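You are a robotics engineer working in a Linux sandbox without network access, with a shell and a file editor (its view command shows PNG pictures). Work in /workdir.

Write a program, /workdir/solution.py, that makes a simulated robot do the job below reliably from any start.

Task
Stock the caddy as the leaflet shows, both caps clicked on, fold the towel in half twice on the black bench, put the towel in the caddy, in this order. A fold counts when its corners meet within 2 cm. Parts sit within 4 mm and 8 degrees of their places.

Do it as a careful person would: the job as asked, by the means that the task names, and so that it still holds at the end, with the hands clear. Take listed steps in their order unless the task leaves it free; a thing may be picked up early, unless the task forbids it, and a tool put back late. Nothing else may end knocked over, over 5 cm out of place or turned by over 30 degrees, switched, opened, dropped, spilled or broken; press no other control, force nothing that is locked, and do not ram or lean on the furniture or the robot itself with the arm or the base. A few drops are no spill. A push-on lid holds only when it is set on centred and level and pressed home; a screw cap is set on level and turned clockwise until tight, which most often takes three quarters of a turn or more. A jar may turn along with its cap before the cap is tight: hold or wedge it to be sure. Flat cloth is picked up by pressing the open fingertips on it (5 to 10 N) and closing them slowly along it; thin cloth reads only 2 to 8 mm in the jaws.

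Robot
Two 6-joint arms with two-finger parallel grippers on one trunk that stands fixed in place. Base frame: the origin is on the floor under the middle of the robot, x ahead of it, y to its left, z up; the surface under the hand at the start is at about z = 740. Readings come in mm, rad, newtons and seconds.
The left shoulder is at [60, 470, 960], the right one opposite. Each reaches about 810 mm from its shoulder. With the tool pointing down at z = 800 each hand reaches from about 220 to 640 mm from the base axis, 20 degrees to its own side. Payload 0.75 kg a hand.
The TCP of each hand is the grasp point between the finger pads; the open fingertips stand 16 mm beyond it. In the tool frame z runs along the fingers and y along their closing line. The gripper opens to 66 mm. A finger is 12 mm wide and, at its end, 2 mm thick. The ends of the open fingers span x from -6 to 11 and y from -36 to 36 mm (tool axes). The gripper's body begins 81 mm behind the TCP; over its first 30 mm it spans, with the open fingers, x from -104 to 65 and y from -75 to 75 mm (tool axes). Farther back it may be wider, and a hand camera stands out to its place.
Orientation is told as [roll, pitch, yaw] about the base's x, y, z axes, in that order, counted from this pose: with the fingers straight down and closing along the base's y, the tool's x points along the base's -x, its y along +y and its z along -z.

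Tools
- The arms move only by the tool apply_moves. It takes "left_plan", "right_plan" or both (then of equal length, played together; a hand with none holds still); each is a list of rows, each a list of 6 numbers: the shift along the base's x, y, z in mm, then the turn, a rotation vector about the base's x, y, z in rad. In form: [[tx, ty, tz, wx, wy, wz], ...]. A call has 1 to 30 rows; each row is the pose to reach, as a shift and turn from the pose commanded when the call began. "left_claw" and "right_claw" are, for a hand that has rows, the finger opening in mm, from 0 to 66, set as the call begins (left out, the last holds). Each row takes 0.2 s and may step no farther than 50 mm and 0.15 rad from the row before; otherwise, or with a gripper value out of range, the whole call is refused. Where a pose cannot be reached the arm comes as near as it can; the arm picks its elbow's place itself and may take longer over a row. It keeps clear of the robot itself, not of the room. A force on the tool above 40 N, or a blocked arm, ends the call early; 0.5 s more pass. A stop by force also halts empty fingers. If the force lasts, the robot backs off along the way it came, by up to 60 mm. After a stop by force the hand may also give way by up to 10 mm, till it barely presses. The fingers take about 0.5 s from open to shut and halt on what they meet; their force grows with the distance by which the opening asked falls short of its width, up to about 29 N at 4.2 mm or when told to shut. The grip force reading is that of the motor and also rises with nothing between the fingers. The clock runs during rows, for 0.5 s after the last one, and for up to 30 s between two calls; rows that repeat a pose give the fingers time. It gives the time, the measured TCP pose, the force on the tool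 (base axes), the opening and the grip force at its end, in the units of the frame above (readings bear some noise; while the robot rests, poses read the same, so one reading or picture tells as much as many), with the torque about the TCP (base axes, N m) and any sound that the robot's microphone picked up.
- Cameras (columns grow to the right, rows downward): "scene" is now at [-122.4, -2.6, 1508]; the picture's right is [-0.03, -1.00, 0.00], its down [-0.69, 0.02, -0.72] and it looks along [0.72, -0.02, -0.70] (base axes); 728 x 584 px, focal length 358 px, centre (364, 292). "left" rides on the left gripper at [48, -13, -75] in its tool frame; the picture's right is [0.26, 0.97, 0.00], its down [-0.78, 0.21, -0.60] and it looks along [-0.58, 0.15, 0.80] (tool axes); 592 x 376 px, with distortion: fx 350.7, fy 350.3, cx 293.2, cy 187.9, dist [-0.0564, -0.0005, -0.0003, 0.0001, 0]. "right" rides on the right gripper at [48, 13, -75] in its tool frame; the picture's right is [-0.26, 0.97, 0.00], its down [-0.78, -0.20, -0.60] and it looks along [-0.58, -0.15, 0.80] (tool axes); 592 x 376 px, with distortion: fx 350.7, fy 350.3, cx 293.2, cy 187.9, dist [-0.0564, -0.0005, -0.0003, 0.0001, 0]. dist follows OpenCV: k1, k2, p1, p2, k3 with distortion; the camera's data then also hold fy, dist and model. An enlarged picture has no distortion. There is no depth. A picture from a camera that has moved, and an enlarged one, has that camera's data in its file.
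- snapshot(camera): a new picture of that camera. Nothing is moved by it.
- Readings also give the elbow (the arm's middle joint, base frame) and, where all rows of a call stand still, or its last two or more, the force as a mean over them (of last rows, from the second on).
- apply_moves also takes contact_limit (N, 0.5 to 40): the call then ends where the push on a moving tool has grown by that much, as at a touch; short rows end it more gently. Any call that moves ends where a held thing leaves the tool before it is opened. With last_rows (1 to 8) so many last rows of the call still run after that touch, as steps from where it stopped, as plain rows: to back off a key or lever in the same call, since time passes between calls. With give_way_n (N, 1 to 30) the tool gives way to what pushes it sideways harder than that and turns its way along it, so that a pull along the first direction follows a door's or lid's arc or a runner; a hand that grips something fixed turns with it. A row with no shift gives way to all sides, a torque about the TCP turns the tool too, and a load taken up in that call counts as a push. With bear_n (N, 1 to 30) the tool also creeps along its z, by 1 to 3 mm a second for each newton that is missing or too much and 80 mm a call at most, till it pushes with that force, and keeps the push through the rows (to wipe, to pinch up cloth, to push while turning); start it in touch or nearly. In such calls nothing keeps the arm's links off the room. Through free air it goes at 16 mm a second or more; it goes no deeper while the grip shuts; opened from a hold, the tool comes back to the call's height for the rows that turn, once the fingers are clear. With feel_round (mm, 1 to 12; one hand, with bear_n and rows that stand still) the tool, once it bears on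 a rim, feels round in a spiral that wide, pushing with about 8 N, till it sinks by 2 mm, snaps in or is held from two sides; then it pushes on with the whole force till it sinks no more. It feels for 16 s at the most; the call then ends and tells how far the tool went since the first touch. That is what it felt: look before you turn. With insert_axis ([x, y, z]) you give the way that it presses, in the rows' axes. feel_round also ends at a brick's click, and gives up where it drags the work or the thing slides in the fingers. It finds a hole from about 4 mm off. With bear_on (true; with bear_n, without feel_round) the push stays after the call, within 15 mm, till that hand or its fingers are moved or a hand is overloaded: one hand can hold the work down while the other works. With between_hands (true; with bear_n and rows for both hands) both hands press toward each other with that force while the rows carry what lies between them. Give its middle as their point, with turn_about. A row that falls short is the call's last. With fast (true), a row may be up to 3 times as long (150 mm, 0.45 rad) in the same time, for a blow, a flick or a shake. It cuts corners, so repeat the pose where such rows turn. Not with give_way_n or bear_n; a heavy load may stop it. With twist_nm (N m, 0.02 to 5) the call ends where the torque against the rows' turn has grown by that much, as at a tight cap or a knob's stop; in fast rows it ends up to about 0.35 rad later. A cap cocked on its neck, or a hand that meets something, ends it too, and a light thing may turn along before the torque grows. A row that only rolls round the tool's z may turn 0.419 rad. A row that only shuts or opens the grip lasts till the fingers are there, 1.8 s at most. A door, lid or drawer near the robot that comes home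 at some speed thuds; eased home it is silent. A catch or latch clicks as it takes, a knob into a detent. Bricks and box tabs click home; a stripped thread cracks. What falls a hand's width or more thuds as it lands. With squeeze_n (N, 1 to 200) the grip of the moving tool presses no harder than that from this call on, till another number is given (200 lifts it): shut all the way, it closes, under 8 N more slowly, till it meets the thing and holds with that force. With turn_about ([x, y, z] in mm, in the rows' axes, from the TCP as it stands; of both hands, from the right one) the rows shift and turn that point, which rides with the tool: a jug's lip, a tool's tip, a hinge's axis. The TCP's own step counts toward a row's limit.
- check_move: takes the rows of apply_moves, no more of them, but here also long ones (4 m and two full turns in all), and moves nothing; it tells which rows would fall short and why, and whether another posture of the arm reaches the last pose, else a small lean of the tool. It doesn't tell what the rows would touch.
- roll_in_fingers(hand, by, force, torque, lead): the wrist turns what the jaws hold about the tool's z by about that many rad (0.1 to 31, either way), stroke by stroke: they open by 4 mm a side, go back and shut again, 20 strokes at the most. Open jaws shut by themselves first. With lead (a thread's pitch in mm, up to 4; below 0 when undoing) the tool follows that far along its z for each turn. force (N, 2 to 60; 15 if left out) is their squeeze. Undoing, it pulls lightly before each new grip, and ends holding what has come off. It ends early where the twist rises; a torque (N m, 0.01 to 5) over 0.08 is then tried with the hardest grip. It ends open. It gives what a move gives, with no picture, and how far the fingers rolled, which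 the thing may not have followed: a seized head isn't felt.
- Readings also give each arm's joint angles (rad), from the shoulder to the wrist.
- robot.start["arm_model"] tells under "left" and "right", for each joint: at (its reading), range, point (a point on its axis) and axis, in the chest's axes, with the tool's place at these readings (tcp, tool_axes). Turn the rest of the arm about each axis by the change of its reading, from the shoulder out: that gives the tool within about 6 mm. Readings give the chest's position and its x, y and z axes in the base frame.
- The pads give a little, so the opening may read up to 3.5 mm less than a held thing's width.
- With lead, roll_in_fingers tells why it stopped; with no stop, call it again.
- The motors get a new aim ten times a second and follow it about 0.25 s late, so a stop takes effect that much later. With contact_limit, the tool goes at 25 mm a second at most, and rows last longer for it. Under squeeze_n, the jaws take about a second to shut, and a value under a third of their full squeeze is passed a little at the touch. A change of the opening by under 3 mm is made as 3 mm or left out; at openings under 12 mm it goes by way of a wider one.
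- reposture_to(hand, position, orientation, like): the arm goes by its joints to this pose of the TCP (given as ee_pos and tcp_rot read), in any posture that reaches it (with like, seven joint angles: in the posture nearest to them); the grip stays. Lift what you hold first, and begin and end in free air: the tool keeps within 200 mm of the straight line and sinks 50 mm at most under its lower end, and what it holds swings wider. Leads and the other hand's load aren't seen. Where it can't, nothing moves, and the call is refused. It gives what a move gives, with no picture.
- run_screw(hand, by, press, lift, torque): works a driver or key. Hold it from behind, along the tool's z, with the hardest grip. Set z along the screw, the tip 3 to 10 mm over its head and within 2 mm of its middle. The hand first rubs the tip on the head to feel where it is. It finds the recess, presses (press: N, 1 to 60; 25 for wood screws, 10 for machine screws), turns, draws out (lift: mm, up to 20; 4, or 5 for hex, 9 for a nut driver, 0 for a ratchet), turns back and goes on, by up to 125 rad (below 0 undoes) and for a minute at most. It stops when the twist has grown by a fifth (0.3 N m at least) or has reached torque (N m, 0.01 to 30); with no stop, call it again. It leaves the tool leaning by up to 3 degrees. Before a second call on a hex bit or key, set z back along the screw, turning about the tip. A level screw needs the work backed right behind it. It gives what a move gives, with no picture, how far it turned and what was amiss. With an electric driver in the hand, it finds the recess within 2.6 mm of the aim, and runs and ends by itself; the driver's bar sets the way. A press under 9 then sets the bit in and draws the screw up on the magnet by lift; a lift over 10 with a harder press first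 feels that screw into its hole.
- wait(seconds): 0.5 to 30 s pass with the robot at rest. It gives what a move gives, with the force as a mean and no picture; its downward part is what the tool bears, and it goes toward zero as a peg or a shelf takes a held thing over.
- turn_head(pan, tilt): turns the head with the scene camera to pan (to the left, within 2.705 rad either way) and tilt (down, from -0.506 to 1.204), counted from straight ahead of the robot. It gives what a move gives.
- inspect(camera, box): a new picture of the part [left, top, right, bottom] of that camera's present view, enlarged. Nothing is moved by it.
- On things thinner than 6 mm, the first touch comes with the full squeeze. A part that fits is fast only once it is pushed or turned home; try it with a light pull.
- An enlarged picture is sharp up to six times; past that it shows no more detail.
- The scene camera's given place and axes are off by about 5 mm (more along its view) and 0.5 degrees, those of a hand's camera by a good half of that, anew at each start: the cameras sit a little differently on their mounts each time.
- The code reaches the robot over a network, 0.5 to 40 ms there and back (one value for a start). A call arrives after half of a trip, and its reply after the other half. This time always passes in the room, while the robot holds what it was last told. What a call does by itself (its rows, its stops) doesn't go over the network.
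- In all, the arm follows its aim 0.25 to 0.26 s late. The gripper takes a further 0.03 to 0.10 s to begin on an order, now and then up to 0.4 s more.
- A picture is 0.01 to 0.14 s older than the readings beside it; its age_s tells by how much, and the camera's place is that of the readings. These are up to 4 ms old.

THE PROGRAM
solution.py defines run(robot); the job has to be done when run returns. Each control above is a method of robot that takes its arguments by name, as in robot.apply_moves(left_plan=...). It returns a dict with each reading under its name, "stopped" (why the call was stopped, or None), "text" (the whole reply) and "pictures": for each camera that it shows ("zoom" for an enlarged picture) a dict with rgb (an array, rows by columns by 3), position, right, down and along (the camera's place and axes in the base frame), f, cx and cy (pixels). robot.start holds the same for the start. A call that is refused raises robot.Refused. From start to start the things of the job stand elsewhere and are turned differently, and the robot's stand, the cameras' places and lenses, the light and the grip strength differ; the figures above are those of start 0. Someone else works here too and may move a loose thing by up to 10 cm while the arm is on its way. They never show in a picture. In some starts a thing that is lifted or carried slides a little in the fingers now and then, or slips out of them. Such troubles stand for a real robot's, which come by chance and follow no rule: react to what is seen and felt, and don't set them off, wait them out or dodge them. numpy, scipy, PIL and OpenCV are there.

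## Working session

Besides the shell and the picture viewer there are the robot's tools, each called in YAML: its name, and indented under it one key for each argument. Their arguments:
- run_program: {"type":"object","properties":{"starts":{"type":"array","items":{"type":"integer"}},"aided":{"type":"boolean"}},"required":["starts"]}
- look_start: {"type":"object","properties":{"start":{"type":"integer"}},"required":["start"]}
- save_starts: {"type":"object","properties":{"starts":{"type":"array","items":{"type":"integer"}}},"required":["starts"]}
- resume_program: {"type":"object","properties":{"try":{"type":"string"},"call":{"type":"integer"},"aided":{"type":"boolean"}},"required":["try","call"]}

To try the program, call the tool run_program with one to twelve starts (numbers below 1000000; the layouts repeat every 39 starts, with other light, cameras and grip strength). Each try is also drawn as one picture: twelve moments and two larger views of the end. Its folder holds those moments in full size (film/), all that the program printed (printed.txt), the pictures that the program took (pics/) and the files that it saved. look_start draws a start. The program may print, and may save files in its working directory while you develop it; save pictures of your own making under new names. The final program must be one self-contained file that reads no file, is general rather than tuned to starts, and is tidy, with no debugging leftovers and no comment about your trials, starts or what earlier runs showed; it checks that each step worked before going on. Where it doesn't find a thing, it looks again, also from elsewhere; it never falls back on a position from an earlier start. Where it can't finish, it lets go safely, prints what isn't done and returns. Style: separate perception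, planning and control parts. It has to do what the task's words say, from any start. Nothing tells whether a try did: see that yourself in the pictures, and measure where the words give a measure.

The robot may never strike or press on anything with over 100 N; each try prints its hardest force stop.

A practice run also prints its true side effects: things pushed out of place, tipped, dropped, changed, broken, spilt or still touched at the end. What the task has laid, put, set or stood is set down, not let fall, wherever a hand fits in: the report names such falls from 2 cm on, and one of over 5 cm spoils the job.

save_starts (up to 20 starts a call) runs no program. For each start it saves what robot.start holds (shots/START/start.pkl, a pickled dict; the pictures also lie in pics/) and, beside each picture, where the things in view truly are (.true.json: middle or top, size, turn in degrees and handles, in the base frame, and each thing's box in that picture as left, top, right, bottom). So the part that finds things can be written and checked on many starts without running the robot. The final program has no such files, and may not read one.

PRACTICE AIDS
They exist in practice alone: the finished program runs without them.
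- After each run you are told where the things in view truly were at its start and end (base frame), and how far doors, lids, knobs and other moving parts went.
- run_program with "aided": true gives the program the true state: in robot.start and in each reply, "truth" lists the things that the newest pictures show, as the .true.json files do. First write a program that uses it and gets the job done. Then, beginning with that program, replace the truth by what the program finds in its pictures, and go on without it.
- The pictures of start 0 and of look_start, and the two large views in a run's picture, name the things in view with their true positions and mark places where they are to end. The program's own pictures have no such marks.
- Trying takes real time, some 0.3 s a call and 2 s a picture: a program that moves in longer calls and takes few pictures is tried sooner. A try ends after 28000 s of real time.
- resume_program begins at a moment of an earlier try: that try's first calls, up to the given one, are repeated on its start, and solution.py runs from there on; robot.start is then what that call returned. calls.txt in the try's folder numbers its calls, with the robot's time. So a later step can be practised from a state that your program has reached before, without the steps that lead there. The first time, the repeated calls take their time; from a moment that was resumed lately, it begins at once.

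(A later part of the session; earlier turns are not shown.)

```bash
cd /workdir && cat src/e_things.py src/f_eyes.py src/dev.py
```

```text
BENCH = 740.0
TOWEL_THICKNESS = 6.0


class Kind:
    """A kind of part: its shape and colour, its width in the jaws, the fingertips' height on it,
    and the gap to leave under it when it is let go."""

    def __init__(self, name, solid, tint, width, tips, gap):
        self.name, self.solid, self.tint = name, solid, tint
        self.width, self.tips, self.gap = width, tips, gap

    def likeness(self, view):
        if self.tint:
            return view.tint(*self.tint)
        return 2.2 * np.log(view.rgb.min(2) + 5)

    def mask(self, view):
        if self.tint:
            return view.tint(*self.tint) > 0.5
        return (view.saturation < 0.2) & (view.value > max(110.0, 1.5 * np.percentile(view.value, 30)))


TAPE = Solid([rounded(26.5, 0, 19, 0, 0)], core=17.8)
BRUSH = Kind("brush", Solid([rounded(15.9, 38.2, 56, 5, 5), rounded(22, 16.4, 30.4, 0.3, 4.8)]), (20, 40, 0.28), 31, 36, 4)
RED_TAPE = Kind("red tape", TAPE, (-20, 22, 0.3), 53, 6, 6)
BLUE_TAPE = Kind("blue tape", TAPE, (205, 250, 0.3), 53, 6, 6)
BAG_ROLL = Kind("bag roll", Solid([rounded(15.7, 0, 60, 0, 0)], core=7.9), (64, 152, 0.22), 31, 32, 4)
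CAP = Kind("cap", Solid([rounded(19, 0, 16.2, 0, 3.6)]), None, 37, 5.5, 8)


class Sighting:
    """A fitted pose, with how well the picture bears it out."""

    def __init__(self, kind, pose, contrast, agreeing, seen):
        self.kind, self.pose, self.contrast, self.seen = kind, pose, contrast, seen
        self.by_scene = True
        self.share = agreeing / max(seen, 1)
        self.quality = self.share * min(contrast, 1.0)
        self.sure = seen > 20 and (self.share > 0.6 and contrast > 0.45 or self.share > 0.72 and contrast > 0.15)

    @property
    def foot(self):
        return self.pose.origin

    @property
    def under_grip(self):
        """The foot of an upright part that would be gripped at the same point."""
        return self.pose(self.kind.tips * UP) - self.kind.tips * UP

    @property
    def on_bench(self):
        return self.foot[2] < BENCH + 3


def fit_part(view, kind, guess, spans, slack):
    """Look for a part around a guess; slack is for its tilt, its place and its height."""
    solid, likeness, (tilt, aside, height) = kind.solid, kind.likeness(view), slack

    def searched(pose, within):
        return search_pose(view, solid.edges(pose.inverse()(view.eye)), pose, within, 2.0, likeness)[0]

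    def fitted(rough):
        widths = np.geomspace(max(5.0, 3.2 * view.scale(rough(solid.middle))), 3, 5).tolist() + [3]
        pose, agreeing, seen = fit_pose(view, solid.edges, rough, solid.middle, widths,
                                        [tilt] * 3 + [aside, aside, height], likeness)
        contrast = contrasts(view, solid.edges(pose.inverse()(view.eye)), pose, np.zeros((1, 3)), likeness, 1.5)[0]
        return Sighting(kind, pose, float(contrast), agreeing, seen)

    def merit(sighting):
        return sighting.sure, sighting.share + 0.15 * sighting.contrast

    best = max(fitted(guess), fitted(searched(guess, spans)), key=merit)
    if best.share < 0.85 and tilt > 0.03:
        middle = best.pose(solid.middle)
        tilted = [Pose(middle - axes @ solid.middle, axes)
                  for axes in (turn(0.1 * along(angle)) @ guess.axes for angle in np.arange(6) * np.pi / 3)]
        others = [fitted(searched(pose, (8, 8, 6))) for pose in tilted]
        best = max([best] + [other for other in others if other.share > best.share + 0.08], key=merit)
    return best


def hide_part(view, kind, pose):
    for hull in kind.solid.hulls(pose.inverse()(view.eye)):
        pixels = np.int32(view.project(pose(hull)))
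        cv2.fillPoly(view.hidden, [pixels], 1.0)
        cv2.polylines(view.hidden, [pixels], True, 1.0, 11)


def patches(view, mask, z, least, most):
    """Middles, at this height, of a mask's patches that measure between these areas."""
    mask = cv2.morphologyEx(np.uint8(mask & (view.hidden == 0)), cv2.MORPH_OPEN, np.ones((3, 3), np.uint8))
    _, _, stats, centres = cv2.connectedComponentsWithStats(mask)
    middles = view.at_level(centres[1:] + 0.5, z)
    return [middle for middle, area in zip(middles, stats[1:, cv2.CC_STAT_AREA])
            if least < area / view.scale(middle) ** 2 < most]


def find_parts(view, kind, ground):
    """Standing parts of one kind, the best seen first; ground(point) is the height there, or None."""
    solid, found = kind.solid, []
    size = 2 * solid.radius * max(solid.height, solid.radius)
    for middle in patches(view, kind.mask(view), BENCH + 0.6 * solid.height, 0.12 * size, 4 * size):
        level = ground(middle)
        if level is not None:
            guess = Pose(at_height(view.at_level(view.project(middle), level + 0.6 * solid.height), level))
            sighting = fit_part(view, kind, guess, (26, 26, 0), (0.01, 8, 0.3))
            if sighting.share > 0.4 and sighting.contrast > 0.25:
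                found.append(sighting)
    found.sort(key=lambda sighting: -sighting.quality)
    return [a for i, a in enumerate(found) if all(norm(a.foot - b.foot) > 2 * solid.radius - 8 for b in found[:i])]


def largest_outline(mask):
    """The pixels round a mask's largest patch, or None."""
    mask = cv2.morphologyEx(np.uint8(mask), cv2.MORPH_OPEN, np.ones((3, 3), np.uint8))
    contours = cv2.findContours(mask, cv2.RETR_EXTERNAL, cv2.CHAIN_APPROX_NONE)[0]
    best = max(contours, key=cv2.contourArea, default=None)
    return None if best is None or cv2.contourArea(best) < 400 else best[:, 0] + 0.5


def enclosing_box(points):
    """Middle, lengthwise direction, length and width of the smallest level box round these points."""
    a, b, c, _ = np.c_[cv2.boxPoints(cv2.minAreaRect(np.float32(points[:, :2]))), np.zeros(4)]
    short, long = sorted([b - a, c - b], key=norm)
    return at_height((a + c) / 2, BENCH), unit(long), norm(long), norm(short)


# The caddy's frame has its origin on the bench under the middle of the tray, and x toward the pegs.
RIM, TRAY_FLOOR = 30.0, 4.0
TRAY_HALF = vec(117, 100)
WELL, THICK_PEG, THIN_PEG = vec(162.4, 72, RIM), vec(162.4, -4, RIM), vec(162.4, -74.6, RIM)
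STUD = Solid([[(3.6, 0), (3.6, 7), (2.6, 8)]])
PEGS = [(Solid([[(15, 0), (15, 38.5), (13.5, 40)]]), THICK_PEG), (STUD, at_height(THICK_PEG, 70)),
        (Solid([[(5.7, 0), (5.7, 60.5), (4.7, 61.5)]]), THIN_PEG), (STUD, at_height(THIN_PEG, 91.5))]
RIM_LINES = [((-125, -105.9), (116, -105.9)), ((125, -108), (200.5, -108)), ((200.5, -108), (200.5, 108)),
             ((200.5, 108), (125, 108)), ((116, 105.9), (-125, 105.9)), ((-125, 105.9), (-125, -105.9)),
             ((122.1, -100), (122.1, 100))]
RIM_EDGES = np.vstack([edge_line((*a, RIM), (*b, RIM), 3.5)[1:-1] for a, b in RIM_LINES] + [edge_ring(WELL, 23.5, 40)])


class Seat:
    """A part's place in the caddy; top is the height of the rim or stud that it goes over."""

    def __init__(self, name, kind, place, height, top):
        self.name, self.kind, self.foot, self.top = name, kind, at_height(place, height), top


LEAFLET = [Seat("the brush in the well", BRUSH, WELL, 12, RIM),
           Seat("the red tape on the thick peg", RED_TAPE, THICK_PEG, 30, 78),
           Seat("the blue tape on the thick peg", BLUE_TAPE, THICK_PEG, 49, 78),
           Seat("the bag roll on the thin peg", BAG_ROLL, THIN_PEG, 30, 99.5),
           Seat("a cap on the thin peg", CAP, THIN_PEG, 91.5, 99.5),
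           Seat("a cap on the thick peg", CAP, THICK_PEG, 70, 78)]


def caddy_edges(eye, filled):
    """The edges of the caddy and of the parts on its filled seats, as far as they are seen from the eye."""
    solids = PEGS + [(seat.kind.solid, seat.foot) for seat in filled]
    runs = [RIM_EDGES] + [solid.edges(eye - foot)[::3 if solid is STUD else 1] + np.r_[foot, 0, 0, 0]
                          for solid, foot in solids]
    owners = np.repeat(np.arange(-1, len(solids)), [len(run) for run in runs])
    edges = np.vstack(runs)
    hidden = np.zeros(len(edges), bool)
    for i, (solid, foot) in enumerate(solids):
        under = (edges[:, 2] < foot[2] + solid.height - 0.5) & (owners != i)
        hidden[under] |= solid.covers(edges[under, :3] - foot, eye - foot, solid.hulls(eye - foot))
    return edges[~hidden]


def fit_caddy(view, filled, guess, pivot, span, slack):
    """Look for the caddy within span of a guess; slack is for its tilt, its turn, its place and its height."""
    edges = caddy_edges(guess.inverse()(view.eye), filled)
    edges = edges[view.shows(view.project(guess(edges[:, :3])), -60)]
    if len(edges) < 20:
        return Sighting(None, guess, 0.0, 0, 0)
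    rough, contrast = search_pose(view, edges[::2], guess, (span, span, 0), 2.0, view.tones / 0.7)
    width = max(6.0, 4 * view.scale(guess(pivot)))
    tilt, yaw, aside, height = slack
    likeness = np.max([caddy_tint(view)] + [np.float32(2) * seat.kind.mask(view) for seat in filled], axis=0)
    pose, agreeing, seen = fit_pose(view, lambda eye: caddy_edges(eye, filled), rough, pivot,
                                    np.geomspace(width, 3, 6).tolist() + [2.5],
                                    [tilt, tilt, yaw, aside, aside, height], likeness)
    return Sighting(None, pose, contrast, agreeing, seen)


def refit_caddy(view, filled, guess):
    """Find the caddy in a view whose camera may be turned by some degrees."""
    slack = (0.06, 0.06, 12, 8)
    poses = [fit_caddy(view, filled, guess.turned(turn(yaw * UP), view.eye), THICK_PEG, 36, slack).pose
             for yaw in np.linspace(-0.12, 0.12, 9)]
    return max((fit_caddy(view, filled, pose, THICK_PEG, 4, slack) for pose in poses), key=lambda found: found.share)


def caddy_tint(view):
    return view.tint(165, 203, 0.25)


def guess_caddy(view):
    """The caddy's rough pose, both ways round: where a box of its size covers most of its colour."""
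    cells = np.stack(np.meshgrid(np.arange(100, 950, 6.0), np.arange(-700, 700, 6.0), BENCH + 0.7 * RIM), -1)[:, :, 0]
    pixels = view.project(cells)
    plan = view.sample(caddy_tint(view), pixels) * view.shows(pixels).astype(np.float32)
    x, y = np.meshgrid(*[np.arange(-216, 217, 6.0)] * 2)
    found = []
    for yaw in np.radians(np.arange(-90, 90, 3)):
        outside = np.maximum(np.abs(x * np.cos(yaw) + y * np.sin(yaw)) - 165, np.abs(y * np.cos(yaw) - x * np.sin(yaw)) - 110)
        box = np.float32((outside < 0) - 1.0 * ((outside > 6) & (outside < 24)))
        scores = cv2.filter2D(plan, -1, box / (outside < 0).sum(), borderType=cv2.BORDER_CONSTANT)
        found.append((scores.max(), yaw, scores.argmax()))
    score, yaw, cell = max(found)
    middle = at_height(cells.reshape(-1, 3)[cell], BENCH)
    return [Pose(middle - 38 * along(way), turn(way * UP)) for way in (yaw, yaw + np.pi) if score > 0.2]


def towel_tint(view):
    return np.maximum(view.tint(39, 60, 0.45), view.tint(44, 66, 0.28, 190))


def hide_towel(view):
    view.hidden[cv2.dilate(np.uint8(towel_tint(view) > 0.5), np.ones((9, 9), np.uint8)) > 0] = 1.0


class Towel:
    """The outline of the towel, lying so many layers thick."""

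    def __init__(self, view, layers=1, base=BENCH):
        pixels = largest_outline(towel_tint(view) > 0.5)
        if pixels is None:
            raise Failure("the towel is not to be seen")
        self.top = base + layers * TOWEL_THICKNESS
        outline = view.at_level(pixels, self.top)
        outward = np.cross(np.roll(outline, -6, 0) - np.roll(outline, 6, 0), UP)
        outward *= np.sign(((outline - outline.mean(0)) * outward).sum())
        facing = ((view.eye - outline) * outward).sum(1) > 0
        outline[facing] = view.at_level(pixels[facing], base + 1.5)
        self.outline = outline * [1, 1, 0] + self.top * UP
        self.sighted = in_plain_sight(view, pixels)
        self.polygon = np.float32(self.outline[:, :2])
        self.area = cv2.contourArea(self.polygon)
        middle, lengthwise, self.length, self.width = enclosing_box(self.outline)
        self.middle = at_height(middle, self.top)
        self.left = max([lengthwise, -lengthwise, np.cross(UP, lengthwise), np.cross(lengthwise, UP)], key=lambda v: v[1])
        self.ahead = np.cross(self.left, UP)

    def corner(self, ahead, left):
        """The corner that lies farthest that way; each sign is 1 or -1."""
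        return self.outline[np.argmax(self.outline @ (ahead * self.ahead + left * self.left))]

    def midway(self, a, b):
        """The point halfway along the edge between two corners, and the edge's direction there."""
        first, last = (int(np.linalg.norm(self.outline - corner, axis=1).argmin()) for corner in (a, b))
        ring, count = np.roll(self.outline, -first, 0), (last - first) % len(self.outline)
        run = ring[:count + 1] if count < len(ring) / 2 else np.roll(ring, -1, 0)[count - 1:][::-1]
        run = run[np.linspace(0, len(run) - 1, 9).astype(int)]
        marks = np.r_[0, np.cumsum(np.linalg.norm(np.diff(run, axis=0), axis=1))]
        before, middle, after = (vec(*(np.interp(share * marks[-1], marks, column) for column in run.T))
                                 for share in (0.25, 0.5, 0.75))
        return middle, unit(after - before)

    def depth(self, point):
        """How far inside the outline a point lies; below 0 outside."""
        return cv2.pointPolygonTest(self.polygon, (float(point[0]), float(point[1])), True)

    def edge(self, point, way, half_width=10.0, span=40.0):
        """Where the line that runs this way through a point near the edge crosses it."""
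        offsets = self.outline - point
        near = self.sighted & (np.abs(offsets @ np.cross(UP, way)) < half_width) & (np.abs(offsets @ way) < span)
        if near.sum() < 4:
            raise Failure("the towel's edge is not where it should be")
        return at_height(point + np.median(offsets[near] @ way) * way, self.top)


class Eyes:
    """The three cameras, with their colour casts and the hand cameras' mounting errors taken out."""

    def __init__(self, rig):
        self.rig = rig
        pictures = {name: rig.readings.get("pictures", {}).get(name) or self.picture(name) for name in ("scene", *SIDES)}
        self.balance = {name: grey_balance(picture) for name, picture in pictures.items()}
        self.whole = View(pictures["scene"])
        self.mounts = {}

    def picture(self, camera):
        return self.rig.call("snapshot", camera=camera)["pictures"][camera]

    def scene(self, low, high):
        """The scene camera's view of the box between two corners, enlarged."""
        corners = [(x, y, z) for x in (low[0], high[0]) for y in (low[1], high[1]) for z in (low[2], high[2])]
        pixels = self.whole.project(corners)
        first = np.clip(pixels.min(0), 0, self.whole.size - 40)
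        last = np.clip(pixels.max(0), first + 40, self.whole.size)
        picture = self.rig.call("inspect", camera="scene", box=[int(v) for v in (*first, *last)])["pictures"]["zoom"]
        return View(picture, self.balance["scene"])

    def around(self, point, half, height=60.0):
        return self.scene(point - [half, half, 0], point + [half, half, height])

    def hand(self, arm, skew=np.eye(3)):
        """A hand camera's view, the fingers blanked; skew is how the hand is turned from its reading."""
        view = View(self.picture(arm.side), self.balance[arm.side])
        position, rotation = arm.pose()
        read, view.tool = Pose(position, rotation), Pose(position, skew @ rotation)
        if self.mounts.get(arm) is None:
            self.mounts[arm] = find_mount(view, read, arm.opening)
            dev_log("mount", arm.side, self.mounts[arm] and self.mounts[arm].origin)  # dev
        fix = view.tool @ (self.mounts[arm] or Pose(np.zeros(3))).inverse() @ read.inverse()
        view.eye, view.axes = fix(view.eye), fix.axes @ view.axes
        hide_fingers(view, view.tool, arm.opening)
        return view


class Offset:
    """How far an arm's readings lie from the scene camera's, learned where both have seen a part."""

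    def __init__(self):
        self.places, self.shifts = [], []

    def learn(self, seen, read):
        if norm(read - seen) < 45:
            self.places.append(seen)
            self.shifts.append(read - seen)

    def __call__(self, point):
        """A point of the scene camera's, as the arm reads it."""
        if not self.places:
            return point
        shifts = np.array(self.shifts)
        usual = np.linalg.norm(shifts - np.median(shifts, 0), axis=1) < 16
        if not usual.any():
            return point
        places = np.vstack([np.array(self.places)[usual], point])
        kinship = 100 + 64 * np.exp(-np.square(places[:, None] - places).sum(2) / (2 * 350.0 ** 2))
        return point + kinship[-1, :-1] @ np.linalg.solve(kinship[:-1, :-1] + 2 * np.eye(usual.sum()), shifts[usual])


import json, pickle, time, os
_LOG = None
TRUTH = []
def dev_log(*a):
    global _LOG
    if _LOG is None: _LOG = open('log.txt', 'w')
    def f(x):
        if isinstance(x, (np.ndarray, float, np.floating)): return np.round(x, 1 if np.abs(x).max(initial=0) > 20 else 2).tolist()
        if isinstance(x, (list, tuple)): return [f(y) for y in x]
        return x
    print(*[f(x) for x in a], file=_LOG, flush=True)
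def dev_call(rig, control, arguments, reply):
    rig.calls += 1
    if 'truth' in reply: TRUTH[:] = reply['truth']
    if 'left_ee_pos' in reply:
        extra = [l for l in reply['text'].split('\n') if not l.startswith(('left_', 'right_', 'chest', 'head', 'time', 'left j', 'right j', 'stops so'))]
        opts = {k: v for k, v in arguments.items() if not k.endswith('plan') and k not in ('like', 'position', 'orientation')}
        hs = [h for h in SIDES if h + '_plan' in arguments or arguments.get('hand') == h]
        dev_log(' #', rig.calls, reply['time_s'], control[:5], *[x for h in hs for x in (h[0].upper(), reply[h + '_ee_pos'], 'F', reply[h + '_force'], 'op', reply[h + '_opening'])], opts or '', extra or '')
    for name, pic in reply.get('pictures', {}).items():
        os.makedirs('p', exist_ok=True)
        cv2.imwrite(f'p/{rig.calls:03d}_{name}.png', pic['rgb'][:, :, ::-1])
        d = {k: np.asarray(v).tolist() for k, v in pic.items() if k != 'rgb'}
        d['readings'] = {k: v for k, v in rig.readings.items() if k.startswith(('left_', 'right_'))}
        d['camera'] = arguments.get('camera'); d['truth'] = reply.get('truth')
        json.dump(d, open(f'p/{rig.calls:03d}_{name}.json', 'w'))
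def truth(name, key=None): return [t for t in TRUTH if t['name'] == name and (key is None or key in t)]
def variant(n, tag):
    for i in range(999):
        try: os.makedirs(f'/tmp/var_{tag}/{i}'); return i % n
        except FileExistsError: pass
def dev_zoom(rig, pts):
    c = rig.robot.start['pictures'].get('scene') or rig.call('snapshot', camera='scene')['pictures']['scene']
    d = np.array(pts, float) - c['position']; z = d @ c['along']
    u = np.stack([c['cx'] + c['f'] * (d @ c['right']) / z, c['cy'] + c['f'] * (d @ c['down']) / z], -1)
    rig.call('inspect', camera='scene', box=[int(x) for x in (*np.maximum(u.min(0), 0), *np.minimum(u.max(0), (728, 584)))])

NAMES={'brush':'round brush','red tape':'red tape roll','blue tape':'blue tape roll','bag roll':'waste bag roll','cap':'peg cap'}
def dev_near(kind,p):
    T=truth(NAMES[kind.name],'centre')
    if not T: return None,None
    t=min(T,key=lambda t:norm((np.array(t['centre'])-p)[:2])); return at_height(t['centre'],t['centre'][2]-t['size'][2]/2),t['tilt']
def dev_part(tag,arm,s,guess):
    f,tilt=dev_near(s.kind,s.foot)
    dev_log(tag,s.kind.name,s.foot,'d',s.foot-guess,'q',s.share,s.contrast,s.seen,'tilt',round(np.degrees(s.pose.tilt),1),*(('ERR',s.foot-f,tilt) if f is not None else ()))
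def dev_held(arm,view,s):
    p=view.tool.inverse()@s.pose
    dev_log('held',s.kind.name,p.origin,'d',p.origin-arm.held.pose.origin,'dax',np.degrees(p.axes[:,2]-arm.held.pose.axes[:,2]),'q',s.share,s.contrast,s.seen,'true',*dev_near(s.kind,s.foot))
def dev_caddy(tag,s,guess=None):
    if s is None: return
    t=truth('caddy','top')
    dev_log(tag,s.foot,'yaw',round(np.degrees(heading(s.pose.axes[:,0])),1),'tilt',round(np.degrees(s.pose.tilt),1),'q',s.share,s.contrast,s.seen,*(('d',s.pose(THICK_PEG)-guess(THICK_PEG)) if guess else ()),*(('true',t[0]['top'],t[0]['yaw']) if t else ()))
def dev_true(seat):
    t=truth('caddy','top')
    if not t: return
    P=Pose(at_height(t[0]['top'],740),turn(np.radians(t[0]['yaw']+90)*UP)); f,tilt=dev_near(seat.kind,P(seat.foot))
    if f is not None: dev_log('true miss',P.inverse()(f)-seat.foot,tilt)
def dev_leaflet(rig):
    dev_zoom(rig,[[700,-100,740],[700,-600,740],[850,-100,1020],[850,-600,1020]]); dev_log('LEAFLET',rig.calls)
def dev_corners():
    t=truth('towel'); return np.array(t[0]['own_corners']) if t else None
def dev_spread(C): return round(max(norm((a-b)[:2]) for a in C for b in C))
def dev_towel(t):
    dev_log('towel',t.middle,t.length,t.width,round(t.area/402/297,2),'corners',*[t.corner(a,b)[:2] for a,b in((-1,1),(-1,-1),(1,-1),(1,1))],'true',dev_corners())
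def dev_hang(rig,arm,c):
    dev_zoom(rig,[c+[-120,170,0],c+[-120,-170,0],c+[200,170,300],c+[200,-170,300]])
    C=dev_corners()
    if C is not None: dev_log('hang',arm.opening,(C-arm.pose()[0]).round())
def dev_bench(rig): dev_zoom(rig,[[200,550,740],[200,-550,740],[800,550,800],[800,-550,800]]); dev_log('PICF',rig.calls)
def dev_variant():
    v=variant(len(VARS),'k'); dev_log('VARIANT',v); P.update(VARS[v]); dev_log('RES',*[x for k,x in VARS[v].items() if k not in B or B[k]!=x])
    for k,x in VARS[v].items():
        if '.' in k: setattr(globals()[k.split('.')[0]+'_PINCH'],k.split('.')[1],x)
def dev_rep(tag,rig,flip=False):
    H=dev_corners(); dev_log('PIC'+tag,rig.calls)
    if H is not None: dev_log('RES',tag,dev_spread(H),((H-H[1])*(-1 if flip else 1))[[0,2,3],:2].round())
def dev_step(name,job):
    rig=job.rig; D=dev_corners()
    if name==LEAFLET[-1].name: t=job.stocker.towel; dev_log('RES stocked',round(rig.readings['time_s']),round(t.length),round(t.width))
    if 'first' in name and D is not None: dev_log('RES F1',(D[3]-D[0])[:2],(D[2]-D[1])[:2]); dev_log('PIC1',rig.calls)
    if 'second' in name: dev_rep('2',rig)
    if 'in the caddy' in name: dev_rep('3',rig,True)
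```

```bash
cd /workdir && cat src/p_ctl.py src/c_fit.py
```

```text
# ======================================================================
# Control
# ======================================================================

class Arm:
    """One arm's state: what it reads and what it was told."""

    def __init__(self, rig, side):
        self.rig, self.side = rig, side
        self.chain = Chain(rig.readings, side)
        self.aim = None
        self.aim_known = False
        self.offset = Offset()
        self.held = None
        self.sinking = []

    def read(self, name):
        return self.rig.readings[f"{self.side}_{name}"]

    @property
    def opening(self):
        return self.read("opening")

    def pose(self):
        rotation = Rotation.from_euler("xyz", self.read("tcp_rot")).as_matrix() @ TOOL_DOWN
        return np.array(self.read("ee_pos"), float), rotation

    def joints(self):
        return self.chain.inverse(*self.pose(), np.array(self.read("joint angles"))[Chain.MOVING])

    def guess_aim(self, pushing=0.0):
        """Reckon the commanded pose anew, after the robot changed it by itself."""
        position = self.pose()[0]
        joints = self.joints() - self.chain.trailing(position)[0]
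        position, rotation, _ = self.chain.forward(joints)
        self.aim, self.aim_known = (position - pushing * UP, rotation), False

    def aims_for(self, poses, push=1.0):
        """Commands that bring the tool through these poses despite sag and, by the share push, friction."""
        joints = self.joints()
        sag, band = self.chain.trailing(self.pose()[0])
        lag = joints - self.chain.inverse(*self.aim, joints)
        drag = np.clip((sag - lag) / band, -1, 1)
        rest = lag - (sag - band * drag)
        aims = []
        for position, rotation in poses:
            target = self.chain.inverse(position, rotation, joints)
            drag = np.clip(drag + (target - joints) / 0.003, -1, 1)
            if self.aim_known:
                rest = rest * np.exp(-np.abs(target - joints) / 0.05)
            sag, band = self.chain.trailing(position)
            aims.append(self.chain.forward(target - (sag - push * band * drag) - rest)[:2])
            joints = target
        return aims


class Rig:
    """The robot's controls, in absolute poses."""

    def __init__(self, robot):
        self.robot, self.readings = robot, robot.start
        self.calls = 0  # dev
        self.arms = {side: Arm(self, side) for side in SIDES}
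        self.left, self.right = self.arms["left"], self.arms["right"]
        for arm in self.arms.values():
            arm.guess_aim()

    def call(self, control, **arguments):
        reply = getattr(self.robot, control)(**arguments)
        if "left_ee_pos" in reply:
            self.readings = reply
        dev_call(self, control, arguments, reply)  # dev
        return reply

    def anchor(self, arm):
        """Make the commanded pose known again. The hand must be in free air."""
        if arm.aim_known:
            return
        position, rotation = arm.aim
        angles = Rotation.from_matrix(rotation @ TOOL_DOWN).as_euler("xyz")
        try:
            reply = self.call("reposture_to", hand=arm.side, position=position.tolist(),
                              orientation=angles.tolist(), like=arm.read("joint angles"))
            arm.aim_known = not reply["stopped"]
        except self.robot.Refused:
            pass

    def can_reach(self, arm, poses):
        rows = [np.r_[position - arm.aim[0], turn_of(rotation @ arm.aim[1].T)].tolist() for position, rotation in poses]
        reply = self.call("check_move", **{f"{arm.side}_plan": rows})
        dev_log("check", reply["text"][:200])  # dev
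        return "fall short" not in reply["text"]

    def send(self, aims, **options):
        """Play commanded poses, a list for each arm, in calls of 30 rows at the most."""
        count = len(next(iter(aims.values())))
        for first in range(0, count, 30):
            plans = {}
            for arm, poses in aims.items():
                plans[f"{arm.side}_plan"] = [
                    np.r_[position - arm.aim[0], turn_of(rotation @ arm.aim[1].T)].tolist()
                    for position, rotation in poses[first:first + 30]]
            reply = self.call("apply_moves", **plans, **options)
            for arm, poses in aims.items():
                arm.aim = poses[min(first + 30, count) - 1]
                if reply["stopped"]:
                    arm.aim, arm.aim_known = arm.pose(), False
                elif "bear_n" in options or f"{arm.side} hand out of reach" in reply["text"]:
                    arm.guess_aim(options.get("bear_n", 0.0))
            if reply["stopped"] or not all(arm.aim is poses[min(first + 30, count) - 1] for arm, poses in aims.items()):
                break
        return reply

    def follow(self, paths, speed=150.0, **options):
        """Move one or both tools through waypoints, starting and ending gently."""
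        routes = {arm: [arm.pose()] + list(path) for arm, path in paths.items()}
        lengths = np.max([[max(norm(b[0] - a[0]), 270 * norm(turn_of(b[1] @ a[1].T)), 1e-3)
                           for a, b in zip(route, route[1:])] for route in routes.values()], axis=0)
        marks = np.r_[0, np.cumsum(lengths)]
        stations, done = [], 0.0
        while done < marks[-1]:
            done = min(marks[-1], done + min(0.2 * speed, 8 + done, 4 + 0.5 * (marks[-1] - done)))
            stations.append(done)
        aims = {}
        for arm, route in routes.items():
            poses = []
            for station in stations:
                i = min(np.searchsorted(marks, station) - 1, len(lengths) - 1)
                share, (p, r), (q, s) = (station - marks[i]) / lengths[i], route[i], route[i + 1]
                poses.append((p + share * (q - p), turn(share * turn_of(s @ r.T)) @ r))
            aims[arm] = arm.aims_for(poses)
        return self.send(split_long_steps(aims), **options)

    def travel(self, paths, speed=240.0, **options):
        """Follow waypoints through free air."""
        reply = self.follow(paths, speed, **options)
        if reply["stopped"]:
            raise Failure(f"a move was cut short ({reply['stopped']})")

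    def move(self, arm, position, rotation=None, **options):
        rotation = arm.pose()[1] if rotation is None else rotation
        return self.follow({arm: [(position, rotation)]}, **options)

    def settle(self, targets, within=1.5, tries=4):
        """Nudge the tools till their readings are at the targets; tells the error left."""
        for attempt in range(tries + 1):
            errors = {arm: max(norm(p - arm.pose()[0]), 100 * norm(turn_of(r @ arm.pose()[1].T)))
                      for arm, (p, r) in targets.items()}
            astray = {arm: [targets[arm]] for arm in targets if errors[arm] > within}
            if not astray or attempt == tries:
                break
            self.travel(astray)
        dev_log("settled", attempt, list(errors.values()))  # dev
        return max(errors.values())

    def sink(self, arm, height, rotation):
        """Lower the TCP straight down to a height, in steps that cannot overshoot it."""
        position = arm.pose()[0]
        self.travel({arm: [(at_height(position, min(position[2], height + 7)), rotation)]}, 80)
        for _ in range(3):
            short = arm.pose()[0][2] - height
            if short > 2:
                self.send({arm: [(arm.aim[0] - min(short - 1, 8) * UP, arm.aim[1])]})

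    def relax(self, arm):
        """Take the push off the joints, so that the tool creeps no farther."""
        self.send(split_long_steps({arm: arm.aims_for([arm.pose()], push=0.0)}))

    def stay(self, arms, rows=1, **options):
        return self.send({arm: [arm.aim] * rows for arm in arms}, **options)

    def claw(self, arms, opening, rows=1, **options):
        return self.stay(arms, rows, **{f"{arm.side}_claw": float(opening) for arm in arms}, **options)


def split_long_steps(aims):
    """Put in rows wherever a step between commanded poses is too long for one row."""
    result = {arm: [] for arm in aims}
    last = {arm: arm.aim for arm in aims}
    for row in zip(*aims.values()):
        steps = {arm: (p - last[arm][0], turn_of(r @ last[arm][1].T)) for arm, (p, r) in zip(aims, row)}
        count = 1 + int(max(max(norm(shift) / 48, norm(w) / 0.14) for shift, w in steps.values()))
        for arm, (shift, w) in steps.items():
            p, r = last[arm]
            result[arm] += [(p + shift * k / count, turn(w * k / count) @ r) for k in range(1, count + 1)]
            last[arm] = result[arm][-1]
    return result


class Pose:
    """Where a thing's own frame lies."""

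    def __init__(self, origin, axes=None):
        self.origin = np.array(origin, float)
        self.axes = np.eye(3) if axes is None else axes

    def __call__(self, points):
        return np.asarray(points, float) @ self.axes.T + self.origin

    def __matmul__(self, other):
        return Pose(self(other.origin), self.axes @ other.axes)

    def inverse(self):
        return Pose(-self.axes.T @ self.origin, self.axes.T)

    def shifted(self, shift):
        return Pose(self.origin + shift, self.axes)

    def turned(self, rotation, pivot):
        return Pose(rotation @ (self.origin - pivot) + pivot, rotation @ self.axes)

    @property
    def tilt(self):
        return float(np.arccos(np.clip(self.axes[2, 2], -1, 1)))


def edge_line(a, b, spacing=5.0):
    """Points along a straight edge, each with its direction."""
    a, b = np.array(a, float), np.array(b, float)
    count = max(2, int(norm(b - a) / spacing))
    shares = (np.arange(count)[:, None] + 0.5) / count
    return np.hstack([a + (b - a) * shares, np.tile(unit(b - a), (count, 1))])


def edge_ring(centre, radius, count, first=0.0, last=2 * np.pi):
    """Points along a level arc, each with its direction."""
    angles = first + (last - first) * (np.arange(count) + 0.5) / count
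    outward = np.stack([np.cos(angles), np.sin(angles), 0 * angles], 1)
    return np.hstack([centre + radius * outward, np.sign(last - first) * np.cross(UP, outward)])


def edge_pixels(view, edges, pose):
    """Where edge points fall in the picture, and the unit normals to their right."""
    pixels = view.project(pose(edges[:, :3]))
    ahead = view.project(pose(edges[:, :3] + 0.05 * edges[:, 3:])) - pixels
    ahead /= np.linalg.norm(ahead, axis=1, keepdims=True) + 1e-12
    return pixels, np.stack([-ahead[:, 1], ahead[:, 0]], 1)


def in_plain_sight(view, pixels):
    return view.shows(pixels) & (view.sample(view.hidden, pixels[:, None])[:, 0] < 0.01)


def find_edges(view, pixels, normals, width, likeness=None):
    """The best edge within so many pixels along each normal, and whether there is one.

    With a likeness map, edges count more where it falls off along the normal.
    """
    steps = np.arange(-width - 1, width + 1.01, 0.5)
    line = pixels[:, None] + steps[:, None] * normals[:, None]
    aside = np.arange(-2, 3)[:, None] * (normals[:, ::-1] * [1, -1])[:, None, None]
    tones = view.sample(view.tones, line[:, :, None] + aside).mean(2)
    slope = np.linalg.norm(tones[:, 2:] - tones[:, :-2], axis=2)
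    steps, line = steps[2:-2], line[:, 2:-2]
    before, here, after = slope[:, :-2], slope[:, 1:-1], slope[:, 2:]
    merit = (here >= before) & (here > after) & (here > 0.08)
    merit = merit * np.minimum(here, 0.6) * np.exp(-(steps / width) ** 2)
    if likeness is not None:
        step = 3 * normals[:, None]
        merit *= 0.25 + np.clip(view.sample(likeness, line - step) - view.sample(likeness, line + step), -0.2, 1)
    best = (np.arange(len(pixels)), merit.argmax(1))
    bend = np.minimum(before[best] - 2 * here[best] + after[best], -1e-9)
    found = line[best] + np.clip(0.25 * (before[best] - after[best]) / bend, -0.5, 0.5)[:, None] * normals
    return found, (merit[best] > 0) & in_plain_sight(view, found)


def fit_pose(view, model, guess, pivot, widths, slack, likeness=None):
    """Lay a model's edges on the picture's; gives the pose and how many edge points agree.

    model(eye) gives the edges as seen from there. slack is how far the guess may be off:
    three turns about the pivot, then three shifts.
    """
    pose, change = guess, np.zeros(6)
    centre = guess(pivot)

    def changed(by):
        return guess.turned(turn(by[:3]), centre).shifted(by[3:])

    agreeing = seen = 0
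    for width in widths:
        edges = model(pose.inverse()(view.eye))
        pixels, normals = edge_pixels(view, edges, pose)
        sighted = in_plain_sight(view, pixels)
        seen = int(sighted.sum())
        if seen < 8:
            return guess, 0, seen
        found, good = find_edges(view, pixels[sighted], normals[sighted], width, likeness)
        points, found, normals = edges[sighted, :3][good], found[good], normals[sighted][good]

        def misses(by):
            return ((view.project(changed(by)(points)) - found) * normals).sum(1)

        for _ in range(3):
            miss = misses(change)
            slopes = np.stack([(misses(change + 1e-4 * row) - miss) / 1e-4 for row in np.eye(6)], 1)
            weights = 1 / ((0.3 * width) ** 2 + miss ** 2) / 4
            prior = 1 / np.square(slack)
            change = change - np.linalg.solve(slopes.T @ (slopes * weights[:, None]) + np.diag(prior),
                                              slopes.T @ (weights * miss) + prior * change)
        pose = changed(change)
        agreeing = int((np.abs(misses(change)) < 1.2).sum())
    return pose, agreeing, seen


def grid(*spans, step):
    """All shifts within these half spans along x, y and z."""
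    ticks = [step * np.arange(-int(span / step), int(span / step) + 1) for span in spans]
    return np.stack(np.meshgrid(*ticks), -1).reshape(-1, 3)


def contrasts(view, edges, pose, shifts, likeness, depth):
    """For each shift of the pose, how much the likeness falls off across the edges, 1 at best."""
    normals = edge_pixels(view, edges, pose)[1] * max(2.0, depth * view.scale(pose(edges[:, :3].mean(0))))
    pixels = view.project(pose(edges[:, :3]) + shifts[:, None])
    sighted = view.shows(pixels) & (view.sample(view.hidden, pixels) < 0.01)
    fall = view.sample(likeness, pixels - normals) - view.sample(likeness, pixels + normals)
    if fall.ndim == 3:
        fall = np.linalg.norm(fall, axis=2)
    return (np.clip(fall, -1, 1) * sighted).sum(1) / np.maximum(sighted.sum(1), 0.5 * len(edges))


def search_pose(view, edges, guess, spans, step, likeness):
    """The shift of a guess at which the edges enclose the likeness best, and that contrast."""
    shifts = grid(*spans, step=step)
    scores = contrasts(view, edges, guess, shifts, likeness, 0.8 * step)
    return guess.shifted(shifts[scores.argmax()]), float(scores.max())


class Solid:
    """A round thing, as convex pieces that each have a profile of (radius, height)."""

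    def __init__(self, pieces, core=0.0):
        self.core = core
        self.radius = max(radius for piece in pieces for radius, _ in piece)
        self.height = max(height for piece in pieces for _, height in piece)
        self.middle = vec(0, 0, self.height / 2)
        self.clouds = [np.vstack([edge_ring(vec(0, 0, height), radius, 60)[:, :3] for radius, height in piece])
                       for piece in pieces]

    def flatten(self, points, eye):
        """Points as seen from the eye, on a plane through the middle."""
        sight = unit(self.middle - eye)
        right = unit(np.cross(sight, vec(0.013, 0.007, 1)))
        local = (points - eye) @ np.array([right, np.cross(sight, right), sight]).T
        return np.float32(local[:, :2] / np.maximum(local[:, 2:], 1) * norm(self.middle - eye))

    def hulls(self, eye):
        """Each piece's outline as a closed run of points."""
        return [cloud[cv2.convexHull(self.flatten(cloud, eye), returnPoints=False, clockwise=True)[:, 0]]
                for cloud in self.clouds]

    def covers(self, points, eye, hulls):
        """Which points lie within the given outlines, as seen from the eye."""
        flat, within = self.flatten(points, eye), np.zeros(len(points), bool)
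        for hull in hulls:
            corners = self.flatten(hull, eye)
            sides, offsets = np.roll(corners, -1, 0) - corners, flat[:, None] - corners
            within |= (sides[:, 0] * offsets[..., 1] - sides[:, 1] * offsets[..., 0] < 0).all(1)
        return within

    def edges(self, eye):
        """The outline and the rim of the core, running so that the body lies to the left."""
        hulls, runs = self.hulls(eye), []
        for i, hull in enumerate(hulls):
            hull = np.vstack([hull, hull[:1]])
            marks = np.r_[0, np.cumsum(np.linalg.norm(np.diff(self.flatten(hull, eye), axis=0), axis=1))]
            stations = np.linspace(0, marks[-1], 64, endpoint=False)
            behind, here, ahead = (np.stack([np.interp((stations + step) % marks[-1], marks, column)
                                             for column in hull.T], 1) for step in (-1, 0, 1))
            runs.append(np.hstack([here, (ahead - behind) / 2])[~self.covers(here, eye, hulls[:i] + hulls[i + 1:])])
        if self.core and not 0 < eye[2] < self.height:
            above = eye[2] > 0
            runs.append(edge_ring(vec(0, 0, self.height * above), self.core, 32, 0, 2 * np.pi * (-1 if above else 1)))
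        return np.vstack(runs)


def rounded(radius, low, high, below, above):
    """Profile of a cylinder whose lower and upper edges are rounded by these radii."""
    angles = np.linspace(0, np.pi / 2, 5)
    return ([(radius - below * (1 - np.sin(a)), low + below * (1 - np.cos(a))) for a in angles[:5 if below else 1]]
            + [(radius - above * (1 - np.cos(a)), high - above * (1 - np.sin(a))) for a in angles[:5 if above else 1]])
```

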